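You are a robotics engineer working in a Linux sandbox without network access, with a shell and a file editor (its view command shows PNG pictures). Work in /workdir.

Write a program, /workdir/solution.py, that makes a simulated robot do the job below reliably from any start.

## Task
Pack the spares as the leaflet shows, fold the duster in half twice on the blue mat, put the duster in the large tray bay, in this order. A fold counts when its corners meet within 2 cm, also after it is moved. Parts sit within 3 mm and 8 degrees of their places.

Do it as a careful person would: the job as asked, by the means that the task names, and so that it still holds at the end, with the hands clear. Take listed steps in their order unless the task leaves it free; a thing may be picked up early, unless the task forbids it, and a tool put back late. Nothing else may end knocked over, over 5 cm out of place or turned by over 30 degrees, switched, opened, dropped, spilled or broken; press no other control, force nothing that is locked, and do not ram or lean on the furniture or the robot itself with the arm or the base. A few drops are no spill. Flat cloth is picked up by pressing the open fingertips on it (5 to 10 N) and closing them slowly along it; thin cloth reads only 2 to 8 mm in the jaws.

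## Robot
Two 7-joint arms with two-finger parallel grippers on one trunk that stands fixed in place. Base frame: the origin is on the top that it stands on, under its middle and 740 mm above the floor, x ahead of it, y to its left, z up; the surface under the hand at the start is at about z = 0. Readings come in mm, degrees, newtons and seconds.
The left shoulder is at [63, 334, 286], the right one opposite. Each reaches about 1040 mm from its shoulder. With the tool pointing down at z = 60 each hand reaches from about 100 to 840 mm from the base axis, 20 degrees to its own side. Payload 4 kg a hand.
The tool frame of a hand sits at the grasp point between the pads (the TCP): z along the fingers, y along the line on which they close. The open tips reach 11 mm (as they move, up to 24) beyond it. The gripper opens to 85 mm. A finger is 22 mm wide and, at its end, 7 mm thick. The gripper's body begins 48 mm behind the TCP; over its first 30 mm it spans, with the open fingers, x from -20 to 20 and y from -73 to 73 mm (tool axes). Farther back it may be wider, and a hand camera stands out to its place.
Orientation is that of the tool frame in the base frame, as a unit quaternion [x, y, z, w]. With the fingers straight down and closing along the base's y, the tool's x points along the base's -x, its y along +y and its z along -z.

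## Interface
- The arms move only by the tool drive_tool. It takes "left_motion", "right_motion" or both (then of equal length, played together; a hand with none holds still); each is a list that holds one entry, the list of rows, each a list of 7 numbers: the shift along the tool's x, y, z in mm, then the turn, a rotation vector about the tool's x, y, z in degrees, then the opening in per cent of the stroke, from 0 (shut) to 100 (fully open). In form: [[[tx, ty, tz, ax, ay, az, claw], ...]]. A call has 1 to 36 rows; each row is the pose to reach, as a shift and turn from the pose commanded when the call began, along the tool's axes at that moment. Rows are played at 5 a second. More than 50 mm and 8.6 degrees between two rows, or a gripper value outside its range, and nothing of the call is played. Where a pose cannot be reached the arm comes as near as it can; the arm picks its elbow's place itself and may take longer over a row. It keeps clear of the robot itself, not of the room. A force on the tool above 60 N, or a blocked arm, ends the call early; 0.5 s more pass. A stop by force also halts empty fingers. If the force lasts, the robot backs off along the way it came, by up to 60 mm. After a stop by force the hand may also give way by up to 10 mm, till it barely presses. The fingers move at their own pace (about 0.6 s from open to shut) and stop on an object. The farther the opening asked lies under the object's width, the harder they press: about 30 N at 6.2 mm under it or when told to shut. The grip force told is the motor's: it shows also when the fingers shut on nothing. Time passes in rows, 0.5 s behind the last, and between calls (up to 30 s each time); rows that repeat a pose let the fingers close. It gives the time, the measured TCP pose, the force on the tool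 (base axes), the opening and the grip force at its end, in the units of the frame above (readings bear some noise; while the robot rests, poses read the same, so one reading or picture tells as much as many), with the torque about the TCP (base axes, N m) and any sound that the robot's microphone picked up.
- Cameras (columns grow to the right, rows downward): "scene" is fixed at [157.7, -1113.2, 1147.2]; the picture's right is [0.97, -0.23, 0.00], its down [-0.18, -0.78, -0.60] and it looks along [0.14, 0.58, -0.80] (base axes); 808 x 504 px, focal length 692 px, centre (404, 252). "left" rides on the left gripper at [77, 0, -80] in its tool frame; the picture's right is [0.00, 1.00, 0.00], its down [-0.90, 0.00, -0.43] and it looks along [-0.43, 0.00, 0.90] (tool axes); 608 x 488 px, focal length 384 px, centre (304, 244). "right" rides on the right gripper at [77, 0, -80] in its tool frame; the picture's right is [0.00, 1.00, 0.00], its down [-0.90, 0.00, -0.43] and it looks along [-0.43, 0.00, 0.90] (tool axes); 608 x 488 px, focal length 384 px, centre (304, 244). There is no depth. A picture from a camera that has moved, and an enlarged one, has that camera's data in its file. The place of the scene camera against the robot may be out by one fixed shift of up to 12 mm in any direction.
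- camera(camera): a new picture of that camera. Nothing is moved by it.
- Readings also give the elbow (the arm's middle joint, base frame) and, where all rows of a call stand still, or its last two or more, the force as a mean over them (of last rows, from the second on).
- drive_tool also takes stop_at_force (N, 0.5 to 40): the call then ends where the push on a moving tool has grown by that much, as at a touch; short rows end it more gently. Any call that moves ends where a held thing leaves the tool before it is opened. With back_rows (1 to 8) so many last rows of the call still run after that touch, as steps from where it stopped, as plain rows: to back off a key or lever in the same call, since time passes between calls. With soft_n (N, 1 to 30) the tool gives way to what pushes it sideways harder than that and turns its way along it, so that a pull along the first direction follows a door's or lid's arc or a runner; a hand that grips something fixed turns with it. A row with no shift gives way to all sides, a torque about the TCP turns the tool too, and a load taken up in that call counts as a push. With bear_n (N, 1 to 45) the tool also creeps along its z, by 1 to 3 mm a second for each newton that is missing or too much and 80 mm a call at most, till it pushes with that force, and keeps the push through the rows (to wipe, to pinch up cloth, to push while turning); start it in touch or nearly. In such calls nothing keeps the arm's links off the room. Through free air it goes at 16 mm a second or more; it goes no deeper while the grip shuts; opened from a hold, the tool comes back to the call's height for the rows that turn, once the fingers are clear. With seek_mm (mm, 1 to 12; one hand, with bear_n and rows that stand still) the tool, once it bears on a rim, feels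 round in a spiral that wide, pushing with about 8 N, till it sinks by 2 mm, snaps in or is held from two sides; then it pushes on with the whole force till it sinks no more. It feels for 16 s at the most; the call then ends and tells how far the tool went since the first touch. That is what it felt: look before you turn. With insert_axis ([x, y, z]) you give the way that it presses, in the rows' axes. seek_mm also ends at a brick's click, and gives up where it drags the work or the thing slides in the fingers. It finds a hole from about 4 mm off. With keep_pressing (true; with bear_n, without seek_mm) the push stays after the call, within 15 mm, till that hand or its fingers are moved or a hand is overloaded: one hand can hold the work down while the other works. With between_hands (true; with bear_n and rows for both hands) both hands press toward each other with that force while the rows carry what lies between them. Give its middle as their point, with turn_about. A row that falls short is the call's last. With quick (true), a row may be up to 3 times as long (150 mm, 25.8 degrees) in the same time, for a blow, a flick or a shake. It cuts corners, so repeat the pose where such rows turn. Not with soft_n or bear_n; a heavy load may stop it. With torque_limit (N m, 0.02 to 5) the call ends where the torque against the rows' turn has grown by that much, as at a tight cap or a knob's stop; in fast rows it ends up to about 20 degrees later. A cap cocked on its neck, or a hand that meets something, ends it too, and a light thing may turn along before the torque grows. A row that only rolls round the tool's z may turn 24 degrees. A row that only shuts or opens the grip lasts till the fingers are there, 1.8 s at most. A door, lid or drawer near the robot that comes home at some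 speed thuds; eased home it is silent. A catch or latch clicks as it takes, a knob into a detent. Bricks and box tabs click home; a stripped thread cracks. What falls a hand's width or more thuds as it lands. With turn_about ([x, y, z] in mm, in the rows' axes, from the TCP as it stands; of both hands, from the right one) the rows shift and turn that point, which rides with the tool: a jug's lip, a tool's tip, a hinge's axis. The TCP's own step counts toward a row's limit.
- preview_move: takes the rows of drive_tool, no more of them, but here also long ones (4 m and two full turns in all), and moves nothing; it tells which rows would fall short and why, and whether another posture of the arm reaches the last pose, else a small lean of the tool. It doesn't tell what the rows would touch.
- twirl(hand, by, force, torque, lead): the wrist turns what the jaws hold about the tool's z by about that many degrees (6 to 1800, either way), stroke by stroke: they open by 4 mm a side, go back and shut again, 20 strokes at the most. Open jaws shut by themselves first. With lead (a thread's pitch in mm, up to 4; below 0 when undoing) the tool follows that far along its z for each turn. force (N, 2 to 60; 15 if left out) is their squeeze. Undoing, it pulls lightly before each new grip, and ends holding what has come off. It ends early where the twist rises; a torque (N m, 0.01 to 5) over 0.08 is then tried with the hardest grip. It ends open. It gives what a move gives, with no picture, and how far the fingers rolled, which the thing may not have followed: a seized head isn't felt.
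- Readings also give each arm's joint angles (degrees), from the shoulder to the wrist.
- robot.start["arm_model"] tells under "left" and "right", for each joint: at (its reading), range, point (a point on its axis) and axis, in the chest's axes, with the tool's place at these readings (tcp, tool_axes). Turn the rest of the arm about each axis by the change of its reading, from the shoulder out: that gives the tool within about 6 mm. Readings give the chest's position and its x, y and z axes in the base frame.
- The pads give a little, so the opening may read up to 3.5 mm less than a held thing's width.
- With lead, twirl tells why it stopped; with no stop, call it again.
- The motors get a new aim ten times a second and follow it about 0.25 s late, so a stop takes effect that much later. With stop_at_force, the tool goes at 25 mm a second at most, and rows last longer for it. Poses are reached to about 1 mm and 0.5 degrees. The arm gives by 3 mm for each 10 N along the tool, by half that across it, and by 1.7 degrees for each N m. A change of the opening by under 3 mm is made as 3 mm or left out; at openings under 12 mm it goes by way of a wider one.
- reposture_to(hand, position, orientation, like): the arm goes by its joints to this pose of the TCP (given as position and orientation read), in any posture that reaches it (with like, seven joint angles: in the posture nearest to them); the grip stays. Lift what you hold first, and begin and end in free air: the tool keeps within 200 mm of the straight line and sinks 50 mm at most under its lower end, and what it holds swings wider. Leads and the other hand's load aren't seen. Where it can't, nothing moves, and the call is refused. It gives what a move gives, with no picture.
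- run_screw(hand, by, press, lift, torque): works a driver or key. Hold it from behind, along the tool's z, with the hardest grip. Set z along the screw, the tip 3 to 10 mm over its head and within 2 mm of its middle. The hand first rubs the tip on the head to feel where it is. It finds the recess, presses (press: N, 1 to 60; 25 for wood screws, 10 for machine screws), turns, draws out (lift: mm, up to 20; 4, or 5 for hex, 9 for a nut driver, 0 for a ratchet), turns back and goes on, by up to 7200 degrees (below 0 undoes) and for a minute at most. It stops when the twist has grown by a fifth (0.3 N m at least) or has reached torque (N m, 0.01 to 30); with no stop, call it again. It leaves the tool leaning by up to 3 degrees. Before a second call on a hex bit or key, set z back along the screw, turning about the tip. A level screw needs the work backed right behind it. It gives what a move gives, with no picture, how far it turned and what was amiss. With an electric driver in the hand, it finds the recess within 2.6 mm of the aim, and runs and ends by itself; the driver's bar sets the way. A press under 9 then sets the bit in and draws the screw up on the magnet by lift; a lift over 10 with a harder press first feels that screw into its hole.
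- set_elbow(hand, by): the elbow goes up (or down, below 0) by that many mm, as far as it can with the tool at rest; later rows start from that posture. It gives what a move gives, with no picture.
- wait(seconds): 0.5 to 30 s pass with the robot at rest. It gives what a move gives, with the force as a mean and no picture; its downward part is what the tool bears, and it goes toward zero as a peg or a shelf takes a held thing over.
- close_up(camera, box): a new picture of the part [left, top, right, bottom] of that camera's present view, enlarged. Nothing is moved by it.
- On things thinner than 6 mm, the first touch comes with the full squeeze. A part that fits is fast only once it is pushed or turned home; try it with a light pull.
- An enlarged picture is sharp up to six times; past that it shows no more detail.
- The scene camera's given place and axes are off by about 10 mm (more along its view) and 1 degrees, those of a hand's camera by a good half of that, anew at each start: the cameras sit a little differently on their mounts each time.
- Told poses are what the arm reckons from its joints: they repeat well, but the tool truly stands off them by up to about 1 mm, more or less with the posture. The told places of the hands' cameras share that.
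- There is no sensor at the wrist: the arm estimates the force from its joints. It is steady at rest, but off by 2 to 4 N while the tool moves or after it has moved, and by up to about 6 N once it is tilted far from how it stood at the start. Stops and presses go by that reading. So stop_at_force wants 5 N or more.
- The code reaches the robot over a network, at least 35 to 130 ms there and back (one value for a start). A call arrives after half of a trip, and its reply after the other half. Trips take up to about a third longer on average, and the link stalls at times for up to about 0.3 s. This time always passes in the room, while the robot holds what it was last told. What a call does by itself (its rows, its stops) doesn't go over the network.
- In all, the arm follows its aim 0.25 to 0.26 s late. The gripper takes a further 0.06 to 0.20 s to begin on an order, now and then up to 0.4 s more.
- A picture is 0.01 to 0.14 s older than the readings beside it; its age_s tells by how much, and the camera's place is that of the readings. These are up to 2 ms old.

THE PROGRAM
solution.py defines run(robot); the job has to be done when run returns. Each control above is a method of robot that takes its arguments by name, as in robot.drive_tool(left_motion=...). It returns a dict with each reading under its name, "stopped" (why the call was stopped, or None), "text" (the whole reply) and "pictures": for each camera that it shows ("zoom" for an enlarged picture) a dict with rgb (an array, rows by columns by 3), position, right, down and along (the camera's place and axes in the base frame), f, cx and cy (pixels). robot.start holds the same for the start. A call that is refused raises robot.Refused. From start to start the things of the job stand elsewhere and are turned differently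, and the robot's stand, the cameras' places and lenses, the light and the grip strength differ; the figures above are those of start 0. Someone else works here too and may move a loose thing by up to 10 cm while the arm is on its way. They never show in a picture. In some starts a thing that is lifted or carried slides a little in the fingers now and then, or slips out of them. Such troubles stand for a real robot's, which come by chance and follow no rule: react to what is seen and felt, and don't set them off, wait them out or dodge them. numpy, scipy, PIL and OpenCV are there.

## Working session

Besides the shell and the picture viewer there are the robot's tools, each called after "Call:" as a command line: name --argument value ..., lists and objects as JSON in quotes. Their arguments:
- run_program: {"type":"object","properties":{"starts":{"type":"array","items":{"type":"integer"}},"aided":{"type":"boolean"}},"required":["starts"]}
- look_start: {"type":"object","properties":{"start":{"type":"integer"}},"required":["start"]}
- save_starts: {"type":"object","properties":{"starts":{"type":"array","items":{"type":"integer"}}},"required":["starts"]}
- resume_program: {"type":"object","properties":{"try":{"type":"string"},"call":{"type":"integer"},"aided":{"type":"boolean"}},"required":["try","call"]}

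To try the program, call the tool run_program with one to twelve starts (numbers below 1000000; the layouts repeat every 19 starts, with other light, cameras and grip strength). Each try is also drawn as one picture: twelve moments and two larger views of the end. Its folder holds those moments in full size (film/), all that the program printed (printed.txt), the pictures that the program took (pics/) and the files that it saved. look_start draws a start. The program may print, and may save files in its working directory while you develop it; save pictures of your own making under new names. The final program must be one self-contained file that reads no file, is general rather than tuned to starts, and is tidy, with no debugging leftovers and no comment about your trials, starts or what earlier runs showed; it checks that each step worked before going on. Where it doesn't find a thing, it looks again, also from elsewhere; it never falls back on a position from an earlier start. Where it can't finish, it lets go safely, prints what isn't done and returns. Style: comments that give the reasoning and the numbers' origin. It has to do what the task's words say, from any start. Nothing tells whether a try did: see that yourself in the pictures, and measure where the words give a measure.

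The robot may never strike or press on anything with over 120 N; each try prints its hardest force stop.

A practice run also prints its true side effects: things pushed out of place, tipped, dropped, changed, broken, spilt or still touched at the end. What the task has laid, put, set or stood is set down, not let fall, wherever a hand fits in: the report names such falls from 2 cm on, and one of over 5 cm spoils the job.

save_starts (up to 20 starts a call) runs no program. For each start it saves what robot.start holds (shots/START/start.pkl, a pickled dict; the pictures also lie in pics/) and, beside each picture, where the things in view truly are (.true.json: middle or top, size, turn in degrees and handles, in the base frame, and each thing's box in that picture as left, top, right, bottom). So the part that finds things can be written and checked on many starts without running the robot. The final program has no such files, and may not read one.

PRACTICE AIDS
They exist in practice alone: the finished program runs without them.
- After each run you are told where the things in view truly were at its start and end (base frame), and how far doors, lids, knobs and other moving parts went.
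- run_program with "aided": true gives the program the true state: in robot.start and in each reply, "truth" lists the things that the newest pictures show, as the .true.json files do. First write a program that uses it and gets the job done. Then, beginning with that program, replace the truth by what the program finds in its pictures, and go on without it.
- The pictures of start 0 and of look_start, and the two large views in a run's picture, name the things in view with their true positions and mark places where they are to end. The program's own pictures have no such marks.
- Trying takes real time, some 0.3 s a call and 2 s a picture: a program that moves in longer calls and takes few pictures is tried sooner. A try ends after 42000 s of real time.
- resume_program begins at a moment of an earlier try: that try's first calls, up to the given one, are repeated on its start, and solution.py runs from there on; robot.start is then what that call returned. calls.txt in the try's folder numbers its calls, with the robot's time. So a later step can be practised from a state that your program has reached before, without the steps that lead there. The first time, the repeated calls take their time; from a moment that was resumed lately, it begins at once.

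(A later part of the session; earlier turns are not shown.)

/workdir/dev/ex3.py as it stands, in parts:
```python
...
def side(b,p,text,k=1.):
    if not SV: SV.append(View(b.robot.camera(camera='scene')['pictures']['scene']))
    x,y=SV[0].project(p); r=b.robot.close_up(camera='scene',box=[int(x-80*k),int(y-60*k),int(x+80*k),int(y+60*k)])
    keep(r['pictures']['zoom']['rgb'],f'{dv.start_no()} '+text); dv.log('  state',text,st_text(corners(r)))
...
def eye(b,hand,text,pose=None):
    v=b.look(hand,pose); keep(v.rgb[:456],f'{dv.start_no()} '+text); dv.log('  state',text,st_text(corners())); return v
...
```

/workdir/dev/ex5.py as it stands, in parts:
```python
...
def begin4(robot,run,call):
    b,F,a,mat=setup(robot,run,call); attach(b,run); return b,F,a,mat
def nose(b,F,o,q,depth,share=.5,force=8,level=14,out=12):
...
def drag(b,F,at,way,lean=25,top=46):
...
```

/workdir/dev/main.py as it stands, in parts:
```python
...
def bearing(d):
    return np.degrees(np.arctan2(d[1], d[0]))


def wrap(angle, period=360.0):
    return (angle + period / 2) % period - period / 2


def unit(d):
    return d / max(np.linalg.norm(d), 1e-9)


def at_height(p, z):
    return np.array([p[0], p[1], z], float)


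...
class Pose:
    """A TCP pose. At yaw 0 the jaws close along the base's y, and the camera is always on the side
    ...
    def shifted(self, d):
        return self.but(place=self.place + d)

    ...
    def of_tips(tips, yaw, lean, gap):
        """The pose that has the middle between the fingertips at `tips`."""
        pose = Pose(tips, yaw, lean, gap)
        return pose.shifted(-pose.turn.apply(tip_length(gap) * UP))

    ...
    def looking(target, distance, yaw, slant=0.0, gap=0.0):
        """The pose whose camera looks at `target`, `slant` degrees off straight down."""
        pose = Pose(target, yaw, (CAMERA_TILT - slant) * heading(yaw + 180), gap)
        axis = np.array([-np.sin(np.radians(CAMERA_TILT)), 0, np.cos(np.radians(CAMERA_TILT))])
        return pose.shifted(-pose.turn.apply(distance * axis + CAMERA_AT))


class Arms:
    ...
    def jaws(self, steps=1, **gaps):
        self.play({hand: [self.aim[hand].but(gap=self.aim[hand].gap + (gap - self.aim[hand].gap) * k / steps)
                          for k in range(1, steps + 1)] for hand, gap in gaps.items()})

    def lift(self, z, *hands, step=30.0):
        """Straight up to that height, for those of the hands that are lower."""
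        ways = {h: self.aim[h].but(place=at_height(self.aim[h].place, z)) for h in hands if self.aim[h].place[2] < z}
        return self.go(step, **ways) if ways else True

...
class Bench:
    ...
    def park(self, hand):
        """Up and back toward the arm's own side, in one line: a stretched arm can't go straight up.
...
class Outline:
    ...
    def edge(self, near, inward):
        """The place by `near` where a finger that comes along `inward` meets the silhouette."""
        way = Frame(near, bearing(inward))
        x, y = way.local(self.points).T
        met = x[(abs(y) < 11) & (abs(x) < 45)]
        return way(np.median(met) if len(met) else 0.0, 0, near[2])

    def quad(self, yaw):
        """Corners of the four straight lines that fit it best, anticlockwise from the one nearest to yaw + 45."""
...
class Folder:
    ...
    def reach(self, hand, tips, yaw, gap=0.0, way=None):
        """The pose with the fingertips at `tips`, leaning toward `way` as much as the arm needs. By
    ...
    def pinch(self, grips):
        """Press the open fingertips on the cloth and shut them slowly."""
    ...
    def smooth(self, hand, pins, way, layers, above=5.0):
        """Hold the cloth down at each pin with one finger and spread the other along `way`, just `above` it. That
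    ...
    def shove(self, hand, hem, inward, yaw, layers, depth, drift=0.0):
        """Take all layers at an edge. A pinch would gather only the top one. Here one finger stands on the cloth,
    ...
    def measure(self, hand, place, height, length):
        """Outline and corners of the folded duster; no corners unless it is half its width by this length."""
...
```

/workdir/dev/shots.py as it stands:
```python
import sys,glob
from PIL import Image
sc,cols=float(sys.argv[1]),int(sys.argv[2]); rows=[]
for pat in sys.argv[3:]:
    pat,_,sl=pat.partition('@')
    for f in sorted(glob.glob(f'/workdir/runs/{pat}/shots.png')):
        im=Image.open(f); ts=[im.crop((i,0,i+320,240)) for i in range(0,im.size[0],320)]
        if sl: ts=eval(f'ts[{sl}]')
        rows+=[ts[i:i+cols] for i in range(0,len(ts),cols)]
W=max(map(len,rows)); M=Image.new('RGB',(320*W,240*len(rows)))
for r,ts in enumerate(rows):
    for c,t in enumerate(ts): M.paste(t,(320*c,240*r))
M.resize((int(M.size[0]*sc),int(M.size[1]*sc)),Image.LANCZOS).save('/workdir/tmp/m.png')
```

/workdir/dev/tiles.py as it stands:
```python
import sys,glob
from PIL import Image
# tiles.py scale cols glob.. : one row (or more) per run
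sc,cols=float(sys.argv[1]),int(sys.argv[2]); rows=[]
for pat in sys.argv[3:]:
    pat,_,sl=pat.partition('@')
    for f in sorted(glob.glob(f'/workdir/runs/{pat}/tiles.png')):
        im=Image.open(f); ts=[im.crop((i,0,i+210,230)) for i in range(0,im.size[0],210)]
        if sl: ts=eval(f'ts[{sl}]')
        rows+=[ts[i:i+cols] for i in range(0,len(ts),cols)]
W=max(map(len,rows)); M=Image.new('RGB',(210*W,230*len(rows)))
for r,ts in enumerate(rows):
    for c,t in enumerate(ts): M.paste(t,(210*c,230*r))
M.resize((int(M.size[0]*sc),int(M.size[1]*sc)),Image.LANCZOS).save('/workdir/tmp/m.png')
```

```bash
cd /workdir; cat > dev/sp.py <<'E'
import re,sys,glob
for f in sorted(glob.glob(f'/workdir/runs/{sys.argv[1]}/log.txt'),key=lambda f:int(re.search(r'start(\d+)',f).group(1))):
    print(re.search(r'start(\d+)',f).group(1), end=': '); last=None
    for l in open(f):
        n=[float(x) for x in re.findall(r'-?\d+\.?\d*',l)][1:]
        if 'flat?' in l:
            t=f'{n[0]:.2f}'[1:] if n[0]<.995 else '1'
            if n[0]>.88: t+=f'/{max(n[5:9]):.0f}/{min(n[1:5]):.0f}'
            if t!=last: print(t,end=' ')
            last=t
        elif ' pair' in l: print('P'+('f' if min(n[6],n[8])>130 else 'n' if max(n[6],n[8])<20 else ''),end=' '); last=None
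        elif ' drag' in l: print('D',end=' '); last=None
        elif ' tail' in l: print('t',end=' ')
        elif 'singly' in l: print('singly',end=' ')
        elif 'REDO' in l or 'FLAT' in l: print('\n   ',*l.split()[1:3],end=': ')
    print()
E
python3 dev/sp.py '158_*'; for s in 0 2 3 6 7 8 11 13 1 12; do echo == $s; sed -n '/FLAT/,$p' runs/158_start$s/log.txt | grep -E "FLAT|shift|shoved|held|turned|smoothed|kneaded|corner 1|APART|gate|  in |STOWED|REDO" | awk '/REDO/{print; skip=1} /FLAT/{skip=0} !skip' | sed -E 's/  */ /g; s/\[ /[/g; s/corner 1 \[[^]]*\] \[[^]]*\]/c1/' | cut -c1-110; done
```

```text
0: .23 D t .55 P .98/7/256 Pf 1/12/271 1/8/272 1/6/272 
    FLAT 292: 
1: .22 D t .32 D t .39 P .79 P .59 P .95/16/262 .96/10/257 .97/16/261 Pf .98/11/258 1/6/267 Pn 1/10/267 1/13/268 Pf .96/20/260 .96/26/256 Pf .98/16/261 .98/14/260 Pn 
2: .23 D t .49 P .49 P .67 P .98/7/260 1/4/266 
    FLAT 313: 
3: .22 D t .46 P .46 P .47 D t .47 P 1/16/268 1/8/268 1/10/268 
    FLAT 468: 
    REDO 542: .51 Pf .55 Pf .55 D t .59 P .95/49/255 Pf 1/25/269 .93/13/233 Pf singly .26 P .64 D t .51 P 1/12/268 .95/14/252 Pf 
4: .23 D t .48 P .50 D .29 D t .44 P .95/19/258 .96/14/258 Pf singly .50 P .39 D t .50 P .91/22/242 Pf 
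6: .22 D t .53 P .97/9/251 Pf 1/11/268 1/8/268 1/5/270 
    FLAT 285: 
7: .22 D t .20 D t .36 P .84 Pn .95/12/257 Pf .98/18/263 .98/6/262 .98/13/262 Pf .98/17/263 .99/7/264 .99/4/264 
    FLAT 506: 
8: .23 D t .41 P .90/19/218 Pn 1/17/265 1/9/266 1/7/269 
    FLAT 305: 
10: .22 D t .41 Pf .50 Pf .41 P .94/11/253 P singly t .45 P .77 D .20 D t .22 D t .29 D t 
11: .23 D t .52 P .78 P .86 Pn .99/16/262 .99/20/263 P 1/17/266 1/20/270 Pf .92/7/239 Pf 1/12/264 1/11/264 1/8/265 
    FLAT 532: 
12: .22 D t .24 D .24 D t .56 P .98/15/266 1/16/268 Pf 1/17/262 .83 P 1/19/264 1/10/264 1/13/265 P 1/12/267 1/10/268 1/12/264 Pn 1/8/264 1/12/268 Pf 1/18/271 .82 Pf 
13: .22 D t .43 P .97/14/260 .96/12/257 .97/12/259 
    FLAT 251: 
    REDO 324: .54 Pf .60 P 1/5/263 1/3/266 
    FLAT 487: 
== 0
[128] FLAT 292 161,-57,4 162,216,1 -110,214,1 -112,-58,4 |387
[139] held 2 2
[158] c1 163,158,6 165,164,6 -110,156,4 -105,134,8 |275
[158] shift 2.52
[167] shoved 54 1.12 6.4 145,145,11 149,148,24 -103,157,4 -103,135,13 |252
[171] shoved 63 1.12 2.8 127,143,6 129,150,17 -103,158,4 -103,135,13 |232
[174] held 2.8 36.9 -36,140,34 -43,147,38 -103,159,5 -103,135,14 |75
[178] turned -93,148,26 -115,150,28 -110,158,4 -105,134,8 |29
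[192] smoothed -97,153,20 -118,152,19 -111,160,4 -105,134,6 |27
[199] c1 -96,155,18 -118,152,16 -110,159,4 -105,134,6 |26
[205] c1 -108,159,18 -125,153,16 -111,160,4 -105,135,6 |29
[210] kneaded -103,159,13 -121,156,15 -112,161,4 -105,135,6 |28
[214] c1 -103,159,13 -121,156,15 -112,161,4 -105,135,6 |28
[214] APART left 17.4 19.75 -103,159,13 -121,156,15 -112,161,4 -105,135,6 |28
[224] shoved 26 0.96 8.1 -103,159,13 -121,156,15 -112,161,4 -105,135,6 |28
[227] gate 3.1 132,54,22 114,58,28 113,60,9 101,37,18 |36
[229] in 3.1 300,-11,14 279,-18,21 279,-14,10 276,-21,11 |26
[234] STOWED True True
[238] c1 299,-11,13 278,-18,20 279,-14,9 275,-21,10 |26
[238] APART right 30.2 28.9 299,-11,13 278,-18,20 279,-14,9 275,-21,10 |26
== 2
[137] FLAT 313 160,-84,4 164,193,4 -111,192,4 -97,-82,14 |387
[147] held 2.2 2.2
[166] c1 169,156,4 167,159,4 -106,159,12 -107,155,4 |276
[166] shift -1.5
[175] shoved 54 1.32 10.1 140,147,4 132,156,11 -106,159,12 -107,155,4 |248
[179] shoved 63 1.32 7.2 129,142,4 120,156,12 -106,159,12 -107,155,4 |237
[183] shoved 70 1.32 7.2 119,139,4 111,155,10 -106,159,12 -107,155,4 |227
[186] held 4.3 35.7 -28,147,26 -41,157,20 -106,159,13 -107,155,4 |83
[190] turned -66,154,26 -87,153,14 -111,159,13 -107,155,4 |47
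[204] smoothed -80,155,18 -95,150,11 -118,155,14 -107,157,4 |38
[211] c1 -79,155,16 -95,152,11 -118,155,12 -107,157,4 |40
[217] c1 -103,159,19 -113,155,12 -126,154,6 -107,157,4 |27
[222] kneaded -98,162,13 -104,157,9 -118,157,6 -107,157,4 |21
[226] c1 -98,162,13 -104,157,9 -118,157,6 -107,157,4 |21
[226] APART left 19.92 20.15 -98,162,13 -104,157,9 -118,157,6 -107,157,4 |21
[237] shoved 26 1.06 3.2 -84,169,21 -95,164,10 -116,158,9 -107,157,4 |36
[240] gate 3.2 142,61,17 131,63,9 112,67,10 114,64,4 |32
[242] in 3.2 315,11,21 304,8,11 285,2,13 286,1,5 |34
[247] STOWED True True
[251] c1 314,8,20 304,7,11 284,1,14 286,1,5 |32
[251] APART right 32.34 30.96 314,8,20 304,7,11 284,1,14 286,1,5 |32
== 3
[205] FLAT 468 154,-64,12 148,200,14 -105,217,6 -117,-55,5 |382
[216] held 2 2
[235] c1 170,157,4 152,147,18 -109,154,10 -105,152,8 |279
[235] shift -6.77
[235] REDO 542
== 6
[126] FLAT 285 162,-54,4 162,216,3 -111,212,1 -114,-60,4 |390
[137] held 2.4 2.4
[156] c1 166,155,9 167,160,12 -104,158,8 -111,157,7 |278
[156] shift 4.29
[165] shoved 54 0.82 7.5 143,139,4 150,142,7 -96,163,7 -111,157,8 |262
[169] shoved 63 0.82 4.1 124,140,5 129,147,10 -96,163,7 -111,157,8 |240
[172] held 4.1 36.3 -36,141,29 -38,149,37 -97,163,8 -111,157,8 |79
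[176] turned -47,150,26 -71,152,36 -98,163,8 -111,157,8 |67
[190] smoothed -106,163,8 -124,156,4 -98,164,6 -110,158,6 |27
[197] c1 -105,165,7 -125,156,4 -98,164,6 -110,158,6 |27
[203] c1 -109,160,8 -125,156,4 -98,164,6 -110,158,6 |28
[208] kneaded -106,161,10 -118,160,4 -99,163,6 -110,158,4 |20
[212] c1 -106,161,10 -118,160,4 -99,163,6 -110,158,4 |20
[212] APART left 11.35 14.47 -106,161,10 -118,160,4 -99,163,6 -110,158,4 |20
[223] shoved 26 0.76 10.5 -106,162,11 -120,160,4 -101,163,6 -110,158,4 |20
[227] shoved 35 0.76 6.5 -108,160,10 -121,160,4 -101,163,6 -110,158,4 |20
[230] gate 4.4 135,50,12 121,57,8 137,52,7 121,54,6 |16
[232] in 4.4 309,-5,14 292,-6,11 309,0,8 294,-5,7 |18
[237] STOWED True True
[241] c1 310,-5,14 294,-6,11 311,0,8 296,-5,8 |18
[241] APART right 16.1 18.35 310,-5,14 294,-6,11 311,0,8 296,-5,8 |18
== 7
[215] FLAT 506 173,-65,4 162,206,10 -105,204,5 -100,-67,13 |386
[226] held 2 2
[245] c1 172,145,8 164,157,15 -109,161,11 -102,158,9 |281
[245] shift -9.66
[254] shoved 54 1.22 8.2 132,134,4 151,140,17 -105,163,11 -102,158,8 |257
[258] shoved 63 1.22 3.5 108,131,4 128,144,17 -105,163,11 -102,158,8 |234
[261] held 3.5 37.2 -50,132,18 -44,147,40 -105,163,11 -102,158,8 |69
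[265] turned -94,146,23 -103,158,16 -105,163,11 -102,158,8 |23
[279] smoothed -95,154,19 -105,158,11 -105,162,10 -103,159,8 |16
[286] c1 -95,157,18 -104,159,10 -106,163,9 -103,159,7 |16
[291] kneaded -91,158,14 -102,158,11 -103,163,10 -103,159,8 |14
[295] c1 -91,158,14 -102,158,11 -103,163,10 -103,159,8 |14
[295] APART left 12.8 13.1 -91,158,14 -102,158,11 -103,163,10 -103,159,8 |14
[305] shoved 26 0.46 2 -90,161,16 -105,159,12 -105,163,10 -105,159,8 |18
[318] shoved 33 0.35 3.9 -89,161,16 -105,159,12 -106,164,10 -105,159,8 |18
[321] gate 3.5 126,37,17 100,38,10 99,50,9 88,43,9 |39
[323] in 3.5 310,-12,18 287,-21,12 280,-8,11 272,-17,10 |39
[328] STOWED True True
[332] c1 308,-15,17 288,-22,12 281,-8,11 274,-17,10 |35
[332] APART right 35.41 40.06 308,-15,17 288,-22,12 281,-8,11 274,-17,10 |35
== 8
[128] FLAT 305 158,-82,4 166,190,6 -103,194,16 -113,-73,4 |383
[139] held 1.9 1.9
[158] c1 166,153,9 163,158,10 -107,150,19 -106,156,10 |273
[158] shift -4.67
[167] shoved 54 1.62 4.6 127,145,14 129,150,29 -102,155,19 -106,156,10 |236
[170] held 4.2 36.7 -64,146,27 -71,153,36 -103,155,18 -106,156,10 |47
[174] turned -54,152,22 -111,150,15 -105,155,17 -105,155,11 |58
[188] smoothed -100,153,15 -112,152,13 -105,157,15 -106,156,10 |12
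[195] c1 -100,155,16 -112,152,12 -106,158,14 -106,156,10 |13
[200] kneaded -94,157,12 -105,155,11 -100,165,14 -106,156,10 |12
[204] c1 -94,157,12 -105,155,11 -100,165,14 -106,156,10 |12
[204] APART left 9.91 13.06 -94,157,12 -105,155,11 -100,165,14 -106,156,10 |12
[214] shoved 26 1.06 1.9 -90,162,11 -109,156,12 -105,166,13 -108,157,10 |19
[227] shoved 33 0.85 3.4 -86,165,13 -110,157,13 -105,165,15 -108,157,10 |25
[230] gate 3 162,58,15 140,66,12 142,72,12 113,66,10 |50
[232] in 3 342,23,13 310,15,14 310,24,16 286,7,12 |58
[237] STOWED True True
[241] c1 341,25,9 310,15,13 311,25,15 286,7,12 |57
[241] APART right 49.83 66.27 341,25,9 310,15,13 311,25,15 286,7,12 |57
== 11
[222] FLAT 532 140,-93,4 130,185,4 -146,161,4 -115,-92,4 |383
[233] held 1.9 1.9
[252] c1 171,143,4 168,155,4 -109,159,10 -105,161,9 |280
[252] shift -1.98
[261] shoved 54 1.72 6.4 135,137,6 140,145,9 -105,162,12 -105,161,10 |246
[265] shoved 63 1.72 8.3 132,138,6 137,144,8 -105,162,12 -105,161,10 |243
[269] shoved 70 1.72 6.1 114,142,12 121,144,6 -105,162,12 -105,161,10 |227
[272] held 5.6 36.7 -42,150,26 -39,155,25 -106,162,12 -105,161,10 |69
[276] turned -75,156,26 -102,155,24 -105,162,12 -105,161,10 |35
[290] smoothed -78,160,21 -105,159,20 -106,162,12 -105,161,10 |30
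[297] c1 -78,161,20 -105,160,18 -106,162,11 -105,161,9 |29
[303] c1 -107,161,19 -122,159,18 -123,160,4 -107,161,5 |22
[308] kneaded -99,163,10 -121,161,16 -122,159,5 -107,161,5 |24
[312] c1 -99,163,10 -121,161,16 -122,159,5 -107,161,5 |24
[312] APART left 23.82 25.13 -99,163,10 -121,161,16 -122,159,5 -107,161,5 |24
[322] shoved 26 0.66 8 -98,162,10 -121,161,16 -122,159,4 -107,161,6 |25
[325] gate 8 130,57,13 101,64,16 99,64,8 106,60,6 |32
[327] in 8 309,11,17 281,6,19 278,5,11 285,3,9 |32
[332] STOWED True True
[336] c1 311,11,17 282,6,19 280,5,11 286,3,9 |32
[336] APART right 32.32 30.92 311,11,17 282,6,19 280,5,11 286,3,9 |32
== 13
[111] FLAT 251 150,-75,4 162,186,8 -113,188,4 -106,-60,4 |372
[122] held 2 2.4
[141] c1 169,156,14 175,131,8 -94,146,6 -103,164,14 |280
[141] shift 1.95
[141] REDO 324
[203] FLAT 487 157,-68,14 145,207,14 -127,189,6 -106,-84,4 |384
[214] held 2.4 2
[233] c1 166,156,4 151,159,18 -117,136,7 -109,150,13 |284
[233] shift -22.59
[242] shoved 54 1.52 3.2 144,140,4 127,155,26 -116,138,7 -109,150,13 |260
[245] held 3.2 35.8 -50,146,26 -87,152,29 -116,138,8 -108,150,12 |69
[249] turned -74,157,26 -92,159,4 -118,140,5 -109,152,8 |51
[263] smoothed -86,158,24 -91,160,4 -118,140,5 -109,152,8 |41
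[270] c1 -79,157,24 -91,160,4 -118,141,5 -109,152,8 |45
[276] c1 -94,135,26 -105,141,7 -125,128,4 -108,150,12 |39
[281] kneaded -91,135,20 -91,144,7 -106,136,6 -108,150,12 |24
[285] c1 -91,135,20 -91,144,7 -106,136,6 -108,150,12 |24
[285] APART left 18.96 21.74 -91,135,20 -91,144,7 -106,136,6 -108,150,12 |24
[296] shoved 26 0.66 6.8 -91,137,20 -93,145,7 -106,137,6 -109,151,11 |25
[299] gate 6.4 125,40,22 119,50,8 98,51,6 103,65,11 |35
[301] in 6 312,-10,22 300,-2,8 274,-10,7 277,5,11 |40
[306] STOWED True True
[310] c1 312,-9,22 300,-2,8 276,-10,7 278,5,11 |40
[310] APART right 36.53 38.09 312,-9,22 300,-2,8 276,-10,7 278,5,11 |40
== 1
== 12
```

```bash
cd /workdir
for r in runs/158_* runs/143_* runs/156_*; do awk -v r=${r##*/} '/FLAT/{f=1; fl=$0} f&&/measure/{print r, $0; f=0; c=2; next} c>0&&/corner [01]/{print "     ", $0; c--}' $r/log.txt; done | sed -E 's/  */ /g; s/\[ /[/g; s/([0-9])\.[0-9]*/\1/g; s/measure//; s/True//' | awk '/start/{if(l)print l; l=$0; next} {sub(/^ *\[[0-9]*\] corner /,""); n=split($0,a,"] "); l=l" ; "a[1]"] "a[2]"]"; last=a[3]} END{print l}' | cut -c1-190
```

```text
158_start0 [144]  [278 141 274 134] [9 16 0 0] 14  164,143,17 168,150,7 -103,150,4 -102,133,13 |271 ; 0 [165 160] [164 161] ; 1 [-107 155] [-108 153]
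158_start11 [238]  [278 138 277 134] [4 2 1 0] 2  171,143,4 168,154,4 -107,159,18 -97,153,15 |278 ; 0 [169 153] [168 154] ; 1 [-106 159] [-103 160]
158_start13 [127]  [283 154 273 133] [9 14 2 9 ] 10  170,151,17 176,130,9 -94,146,6 -102,159,18 |280 ; 0 [175 132 ] [167 156] ; 1 [-103 152] [-93 167]
158_start13 [219]  [280 131 269 138] [6 8 1 2] 5  162,157,4 150,158,21 -116,135,6 -108,149,14 |279 ; 0 [152 156] [166 155] ; 1 [-114 137] [-106 150]
158_start2 [152]  [273 136 272 138] [5 3 2 0] 3  169,156,4 167,159,4 -106,158,14 -104,155,4 |275 ; 0 [167 156] [170 152] ; 1 [-102 156] [-103 155]
158_start3 [221]  [278 135 276 138] [5 5 8 0] 6  169,157,4 150,145,21 -108,151,15 -105,152,9 |277 ; 0 [161 139] [169 156 ] ; 1 [-107 152] [-108 151]
158_start6 [142]  [280 136 272 140] [6 3 0 0] 9  165,143,18 167,156,16 -103,158,8 -111,157,8 |279 ; 0 [164 158] [165 157] ; 1 [-106 155] [-111 155]
158_start7 [231]  [280 134 272 132] [9 0 0 1] 6  172,145,9 163,155,18 -108,161,12 -100,158,10 |280 ; 0 [163 157] [172 146] ; 1 [-107 160] [-106 162]
158_start8 [144]  [277 139 277 133] [2 7 1 0] 5  166,152,11 164,158,13 -107,150,23 -106,156,10 |273 ; 0 [164 153] [165 149] ; 1 [-106 143] [-103 152]
143_start0 [177]  [275 141 274 135] [3 5 1 1] 3  ; 0 [167 157] [170 156] ; 1 [-102 156] [-104 154]
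143_start13 [220]  [277 138 275 137] [2 7 0 0] 4  ; 0 [165 160] [167 159] ; 1 [-108 157] [-109 156 ]
143_start2 [174]  [277 136 271 135] [2 3 2 2] 5  ; 0 [170 160] [169 162] ; 1 [-104 157] [-105 155]
143_start3 [240]  [277 137 279 134] [7 5 1 1] 5  ; 0 [160 146] [166 150] ; 1 [-108 150] [-106 157]
143_start4 [233]  [280 131 272 120] [11 10 8 1] 12  ; 0 [173 155] [172 156] ; 1 [-96 158] [-96 159]
143_start5 [137]  [279 136 271 137] [2 5 0 1] 4  ; 0 [171 158] [170 159] ; 1 [-99 159] [-105 156 ]
143_start6 [147]  [277 138 267 136] [5 7 0 0] 6  ; 0 [166 158] [168 156] ; 1 [-105 156] [-106 155]
143_start7 [162]  [283 135 273 133] [6 3 1 0] 6  ; 0 [165 156] [175 154 ] ; 1 [-106 159] [-105 159]
156_start1 [383]  [282 140 248 151 ] [10 14 6 1] 13  137,129,11 125,164,4 -137,86,4 -81,13,4 |277
156_start1 [625]  [279 137 275 135] [4 3 1 0] 3  171,156,5 163,158,5 -106,154,21 -104,153,13 |277 ; 0 [163 155] [168 154] ; 1 [-106 154 ] [-107 152]
156_start14 [538]  [273 135 278 137] [1 10 1 1] 7  162,155,9 164,157,15 -100,147,31 -109,142,19 |273 ; 0 [162 158] [164 157] ; 1 [-108 153 ] [-109 151]
156_start14 [898]  [288 142 279 133] [2 19 0 2] 12  175,153,4 153,158,5 -115,141,19 -92,163,12 |291
156_start2 [403] !! stopped in row 6 (left hand): the held thing left the tool; the commanded pose is now the d one ; 0 [165 158] [166 158 ] ; 1 [-106 155 ] [-103 157]
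156_start2 [579] !! stopped in row 4 (right hand): the held thing left the tool; the commanded pose is now the d one
156_start9 [443]  [275 138 278 133] [2 4 1 1 ] 3  169,148,4 164,148,16 -104,159,8 -96,147,11 |274 ; 0 [164 148] [170 149] ; 1 [-101 159] [-102 159]
```

```bash
cd /workdir && python3 dev/tiles.py 0.75 10 '158_start1' '158_start12' '158_start4' '158_start10'; python3 -c "
from PIL import Image; print(Image.open('/workdir/tmp/m.png').size)"
```

```text
(1575, 2070)
```

View /workdir/tmp/m.png

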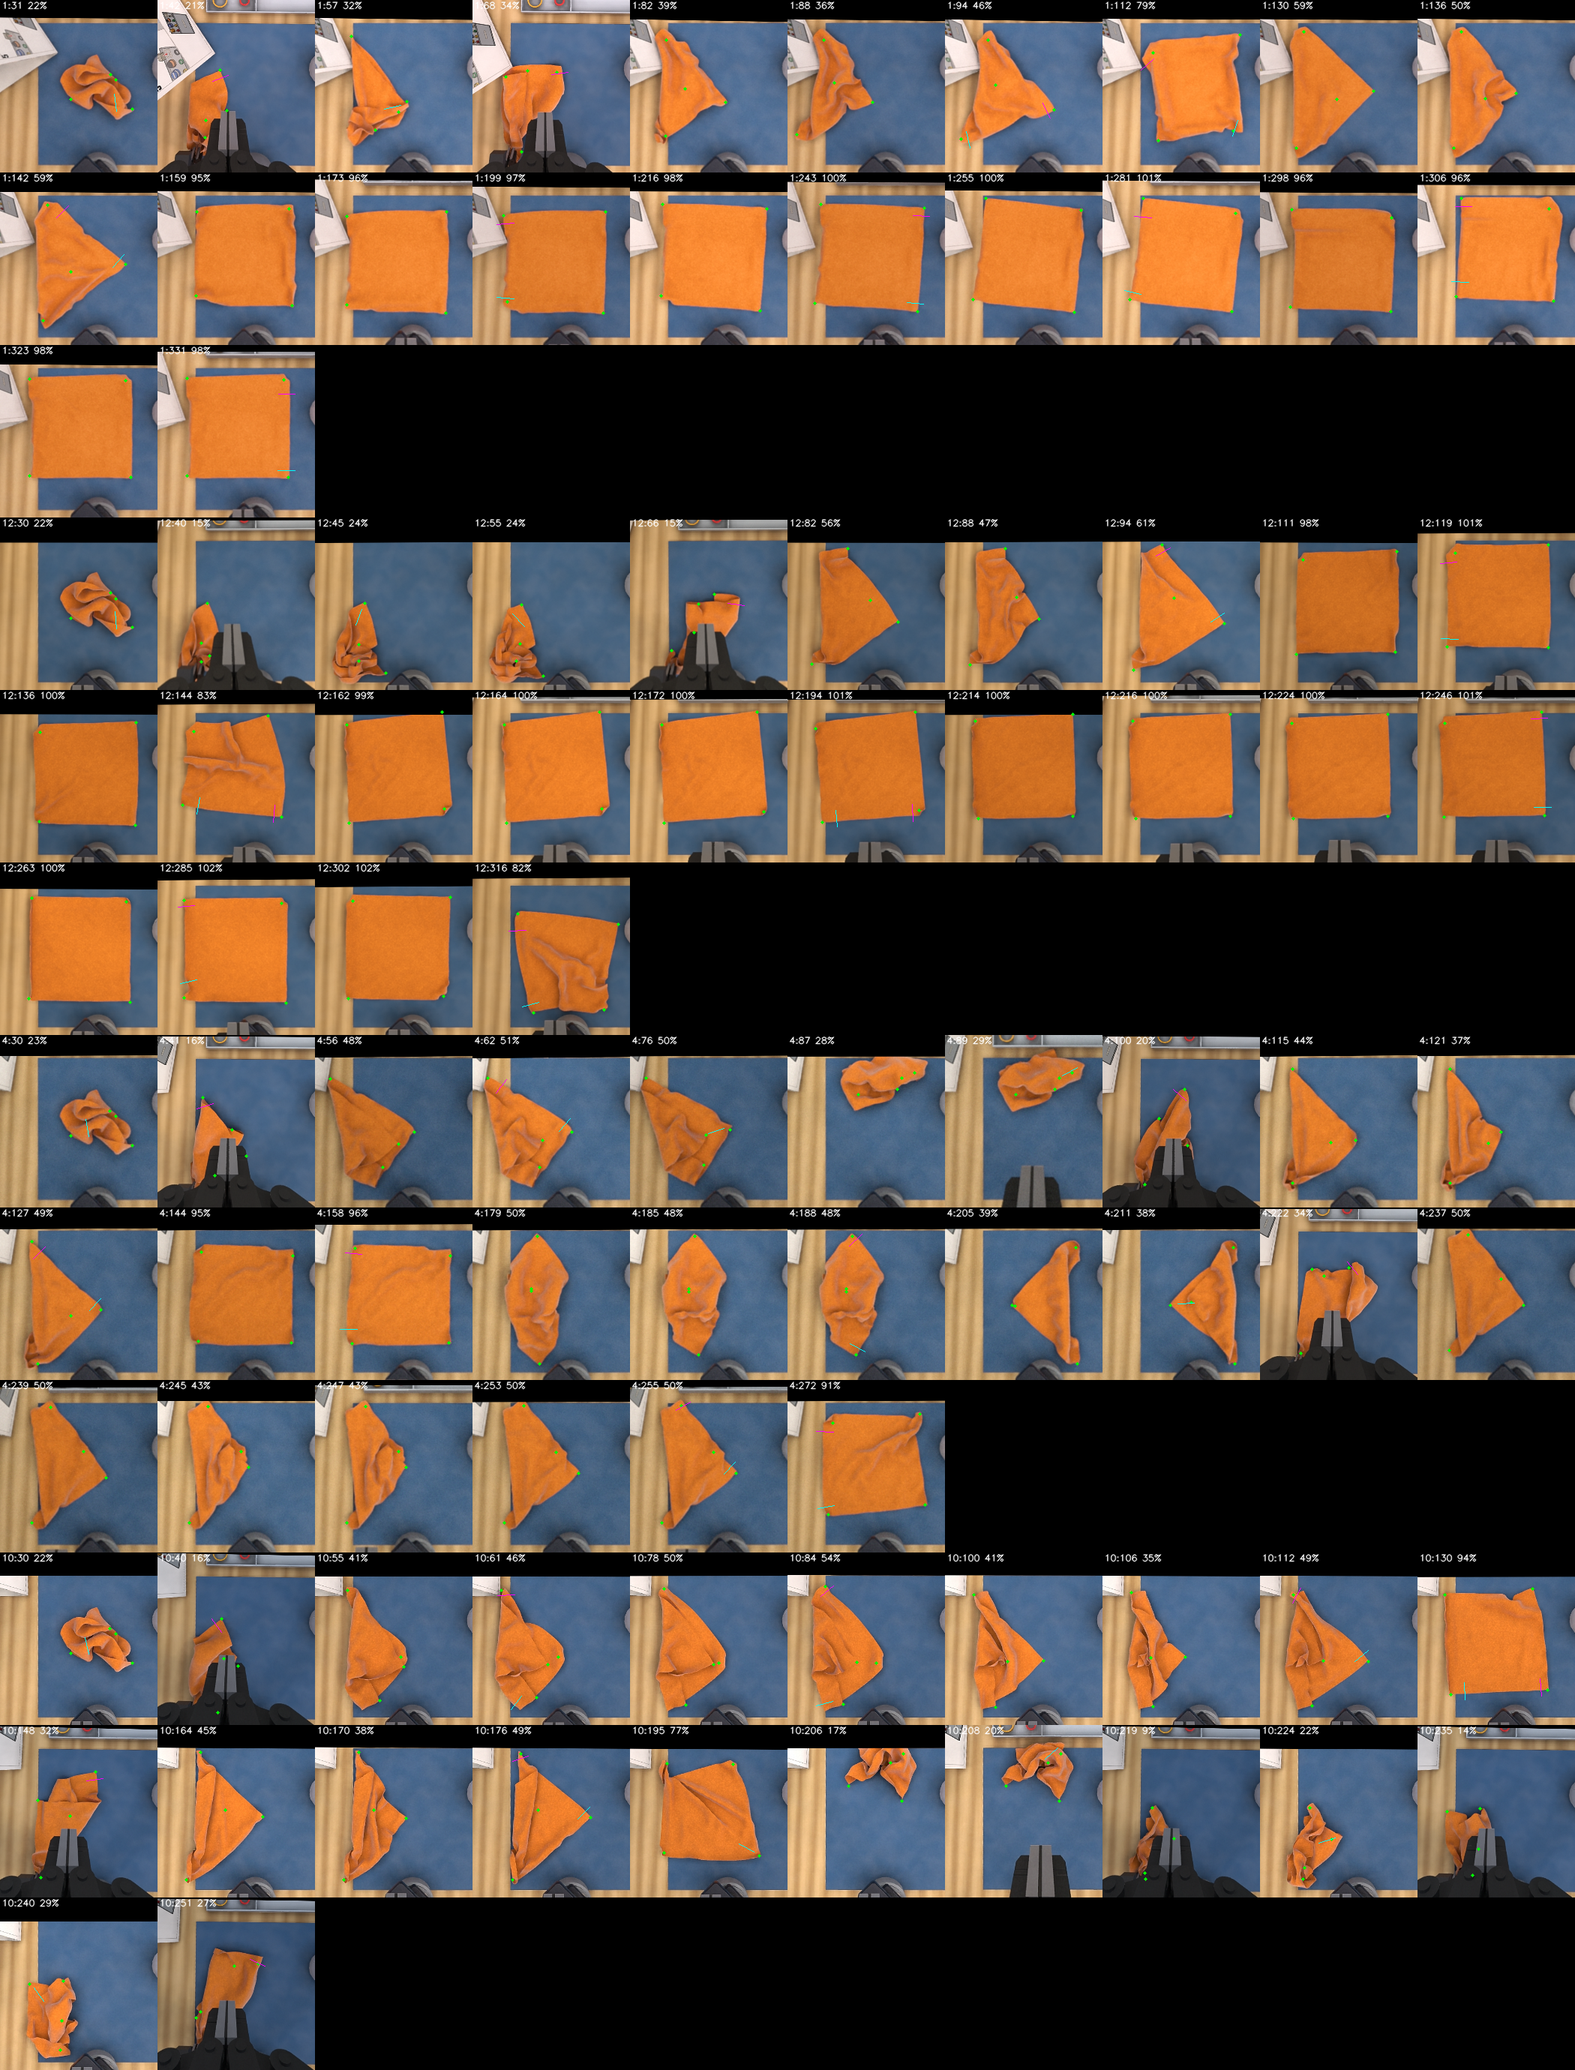

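```bash
cd /workdir && python3 - <<'E'
import re,glob
for f in sorted(glob.glob('runs/*/log.txt')):
    L=open(f).read().split('\n'); out=[]; prev=-99
    for l in L:
        if ' shoved' in l:
            n=[float(x) for x in re.findall(r'-?\d+\.?\d*',re.sub(r' \S+,\S+,\S+','',l.split('|')[0]))]
            out.append(('' if n[0]-prev<6 else '| ')+f'{n[1]:.0f}:'+'/'.join(f'{x:g}' for x in n[3:5])); prev=n[0]
    if out and int(f[5:8])>=95: print(f[5:-8],*out)
E
```

```text
099_start0 | 50:3.1
100_start6 | 50:5.4
101_start0 | 50:2.8
102_start6 | 50:5.1
103_start0 | 50:3.1
104_start6 | 50:9.9
105_start0 | 50:3.1/3.1 | 53:8.1/7.6
106_start6 | 50:4.8/4.8 | 53:10.9/9.5 62:9.9/9.9 69:9.2/8.8
108_start0 | 36:10.1/10.1 45:10.4/10.1 52:10.4/10.1
109_start6 | 68:11.6/9.9 77:10.9/10.5 84:10.5/10.5
110_start0 | 68:9.2/8.1
111_start6 | 60:10.9/10.9 69:10.9/10.5 76:7.1/6.8
112_start0 | 60:7.3/6.4
120_start6 | 56:10.9/10.5 65:10.9/10.5 72:9.9/9.9
121_start0 | 56:8.4/8.4
123_start0 | 56:7.3/6.7
124_start6 | 56:6.1/5.4
125_start0 | 56:7.3/6.4
126_start0 | 56:7.6/4.8
127_start0 | 56:6.4/5.9
128_start6 | 56:7.5/6.8
129_start0 | 56:6.4/6.4
130_start0 | 56:8.4/8.1
131_start0 | 56:3.9/3.9
132_start6 | 56:5.1/4.8
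133_start0 | 72:7.3/6.4
134_start6 | 72:8.2/7.1
135_start0 | 56:7.3/6.4
136_start0 | 45:4.5/3.9
137_start0 | 50:4.8/4.5
138_start6 | 50:3.7/3.7
139_start0 | 56:7.3/6.4
140_start6 | 56:8.2/7.1
141_start0 | 52:4.8/4.8
142_start0 | 60:7.6/6.7
143_start0 | 50:3.1/3.1 | 60:6.7/3.9
143_start13 | 50:8/7.2 59:8.8/8.8 66:6.4/6 | 60:7.2/6.4
143_start2 | 50:6.5/6.1 59:6.5/6.5 66:3.6/3.2 | 60:8.3/7.6 69:7.2/6.8
143_start3 | 50:8.8/7.5 59:7.2/7.2 66:6.5/6.5 | 60:6.5/5.2
143_start4 | 50:6.8/6.5 59:7.6/7.2 66:6.8/6.8 | 60:4.9/4.9
143_start5 | 50:6.4/6.4 59:3.2/3.2 | 60:4.4/4.4
143_start6 | 50:8.2/7.1 59:3.7/3.1 | 60:7.5/6.5
143_start7 | 50:4.7/3.1 | 60:5.9/5.5
156_start1 | 60:3.2
156_start14 | 63:3.2
156_start2 | 60:4
156_start9 | 59:7.2 68:4.8
157_start5 | 54:5.6 63:5.6 70:4 | 26:3.2 | 33:3.6
158_start0 | 54:6.4 63:2.8 | 26:8.1
158_start11 | 54:6.4 63:8.3 70:6.1 | 26:8
158_start13 | 54:3.2 | 26:6.8
158_start2 | 54:10.1 63:7.2 70:7.2 | 26:3.2
158_start6 | 54:7.5 63:4.1 | 26:10.5 35:6.5
158_start7 | 54:8.2 63:3.5 | 26:2 | 33:3.9
158_start8 | 54:4.6 | 26:1.9 | 33:3.4
```

```bash
cd /workdir
grep -n "P\[" dev/src/g_fold.py | cut -c1-140; tail -5 dev/src/g_fold.py
```

```text
213:        onward = -1 if beyond and min(self.rate(c) for c in pair) > P["natural"] else 1
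409:        yaw, off = 135 + wrap(bearing(along) + 45), P["bias"] * np.cross(UP, along)
465:        if not (depth := self.shove("left", start, along, bearing(along) + 90, 2, P["depth"], 0)):
468:        radius = (end - start) @ along / 2 - depth + P["radius"]
502:        if P["knead"]:

ROUNDS = 14
LIMITS = (16, 25)
SHOVES = {2: (45, 12, 8), 4: (14, 8, 12)}
P = dict(bias=0, natural=0.6, depth=54, drift=0, radius=4, knead=True)
```

```bash
cd /workdir && cat > dev/ex6.py <<'E'
"""dev: page turn variants, deep nose carry"""
from ex5 import *
def half(robot,run,call):
    b,F,a,mat=begin4(robot,run,call); o,q=F.measure('left',mat(30,85),500,DUSTER); return b,F,a,mat,o,q
def page(b,F,o,q,share=.66,depth=60,mode='shove',arc=70,lean=40,radius=4,twist=0,tilt=0,wide=45,z=10,out=50):
    a=F.arms
    start,end=(share*f+(1-share)*n for f,n in((q[0],q[3]),(q[1],q[2]))); along,across=unit(end-start),unit(q[1]-q[2]); start=o.edge(start,along)
    if mode=='shove':
        depth=F.shove('left',start,along,bearing(along)+90,2,depth)
        if not depth: return
        free=depth
    else:
        b.park('right'); F.pinch({'left':F.reach('left',at_height(start+depth*along,CLOTH_TOP),135+wrap(bearing(along)+90-135),wide)}); free=depth+wide/2
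    held,hinge=a.aim['left'].but(gap=0.),at_height((start+end)/2,0); r=(end-start)@along/2-free+radius
    side(b,hinge,'shut')
    a.go(8.,left=[held.shifted(3*along+15*UP),held.shifted(20*along+45*UP)])
    T=lambda t:Pose.of_tips(hinge-r*np.cos(np.pi*t)*along+(8+z*t+arc*np.sin(np.pi*t))*UP,held.yaw+twist*np.sin(np.pi*t),-lean*t*along+tilt*np.sin(np.pi*t)*across,0.)
    a.go(12.,left=[T(t) for t in(.25,.375,.5)]); side(b,hinge+30*UP,'up')
    a.go(12.,left=[T(t) for t in(.625,.75,.875,1)]); side(b,hinge+60*along,'over')
    a.jaws(2,left=24.); p=a.aim['left'].but(lean=-20*along)
    a.go(6.,left=[p.shifted(out*along+2*UP),p.shifted((out+5)*along+60*UP)]); a.lift(130,'left')
    eye(b,'left','turned',Pose.looking(hinge+60*along+(.5-share)*135*across,260,F.yaw,15))
    return along,across,held.yaw
def finish(b,F,q,along,across,yaw,lanes=(55,16,105),pats=(67,47,27,7)):
    c=q[1]+40*-along-60*across
    F.smooth('left',[q[1]-88*along-v*across for v in lanes],along,4); eye(b,'left','smoothed',Pose.looking(c,260,F.yaw,15))
    F.pat('left',yaw,[q[1]-u*along-v*across for u in(20,4) for v in pats],4); eye(b,'left','patted',Pose.looking(c,260,F.yaw,15))
def deep(b,F,depth=56,force=12,level=14,out=8,share=.5):
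    o,q=F.measure('left',b.mat(-30,85),330,138)
    if q is None: q=o.quad(b.mat.yaw)
    at,way=nose(b,F,o,q,depth,share,force,level,out); drag(b,F,at,way)
def out():
    print('\n'.join(l for l in dv.LOG if l.startswith(('  state','  shoved','  clamped','  pinched','  !! s'))))
E
cat > solution.py <<'E'
import sys; sys.path.insert(0,'/workdir/dev')
from ex6 import *
def run(robot):
    b,F,a,mat,o,q=half(robot,'143_start5',153)
    r=page(b,F,o,q,share=.07,depth=34,mode='pinch',arc=62)
    finish(b,F,q,*r,lanes=(115,70,22),pats=(125,105,85))
    deep(b,F); out()
E
```

```text
(no output)
```

Call:
resume_program --try "143_start5" --call 153 --aided true

```text
start 5: the program ran to its end; ended at 485 s after 64 calls; force stops 0; side effects: none; picture: runs/159_start5/film.png
truly, at the start (base frame, mm): spares tray middle [389.0, -438.0, 12.0], turned -45.0 degrees; red wire nozzle middle [598.0, -586.0, 23.0], turned -48.0 degrees; yellow wire nozzle middle [369.0, -655.0, 23.0], turned -57.0 degrees; green wire nozzle middle [518.0, -644.0, 23.0], turned -29.0 degrees; spare sensor middle [606.0, -453.0, 23.0], turned -54.0 degrees; oil dropper middle [685.0, -488.0, 37.0], turned -16.0 degrees; grease pot middle [466.0, -682.0, 16.0], turned -34.0 degrees; test wire spool middle [532.0, -559.0, 17.0], turned -41.0 degrees; fuse pack middle [566.0, -499.0, 16.0], turned -11.0 degrees; duster middle [184.0, -192.0, 23.0], its own corners [[86.0, -217.0, 16.0], [173.0, -241.0, 5.0], [193.0, -240.0, 18.0], [220.0, -118.0, 4.0]], 24% lying open; blue mat top [159.0, -201.0, 3.0], turned -45.0 degrees; large tray bay top [344.0, -483.0, 4.0], turned -45.0 degrees; leaflet middle [588.0, -138.0, 133.0], turned -33.0 degrees
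truly, at the end (base frame, mm): spares tray middle [389.0, -438.0, 12.0], turned -45.0 degrees; red wire nozzle middle [598.0, -586.0, 23.0], turned -48.0 degrees; yellow wire nozzle middle [369.0, -655.0, 23.0], turned -57.0 degrees; green wire nozzle middle [518.0, -644.0, 23.0], turned -29.0 degrees; spare sensor middle [606.0, -453.0, 23.0], turned -54.0 degrees; oil dropper middle [685.0, -488.0, 37.0], turned -16.0 degrees; grease pot middle [466.0, -682.0, 16.0], turned -34.0 degrees; test wire spool middle [532.0, -559.0, 17.0], turned -41.0 degrees; fuse pack middle [566.0, -499.0, 16.0], turned -11.0 degrees; duster middle [366.0, -518.0, 12.0], its own corners [[408.0, -552.0, 44.0], [403.0, -579.0, 16.0], [351.0, -408.0, 13.0], [366.0, -415.0, 8.0]], 28% lying open; blue mat top [159.0, -201.0, 3.0], turned -45.0 degrees; large tray bay top [345.0, -483.0, 4.0], turned -45.0 degrees; leaflet middle [591.0, -135.0, 133.0], turned -34.0 degrees
  pinched ('l', 29, 4.0)
  state shut 170,152,7 189,124,14 -84,150,7 -101,144,12 |291
  state up 132,57,5 84,54,17 -83,151,7 -101,144,12 |248
  !! short ('l', [5.0, -5.0, 21.0])
  state over 81,35,5 34,53,27 -83,151,7 -101,144,12 |212
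  state turned 80,35,7 33,54,28 -83,151,7 -101,144,12 |211
  state smoothed 72,24,5 31,64,34 -85,151,7 -101,144,12 |210
  state patted 72,24,5 31,64,34 -85,151,7 -101,144,12 |210
  clamped 2.34 7.2
  state shut 44,52,6 4,80,38 -90,148,8 -102,144,13 |172
  state raised 56,44,19 33,76,50 -77,154,6 -92,150,10 |183
  state gate 208,-96,45 192,-55,76 116,43,7 100,42,11 |179
  state on rim 332,-97,35 303,-72,68 197,-3,24 181,-9,13 |176
  state in 440,-93,13 418,-73,46 298,-8,7 282,-13,12 |177
  state end 440,-98,16 424,-75,44 298,-8,8 282,-13,13 |179
```

```bash
cd /workdir && python3 dev/shots.py 1 4 '159_*'
```

```text
(no output)
```

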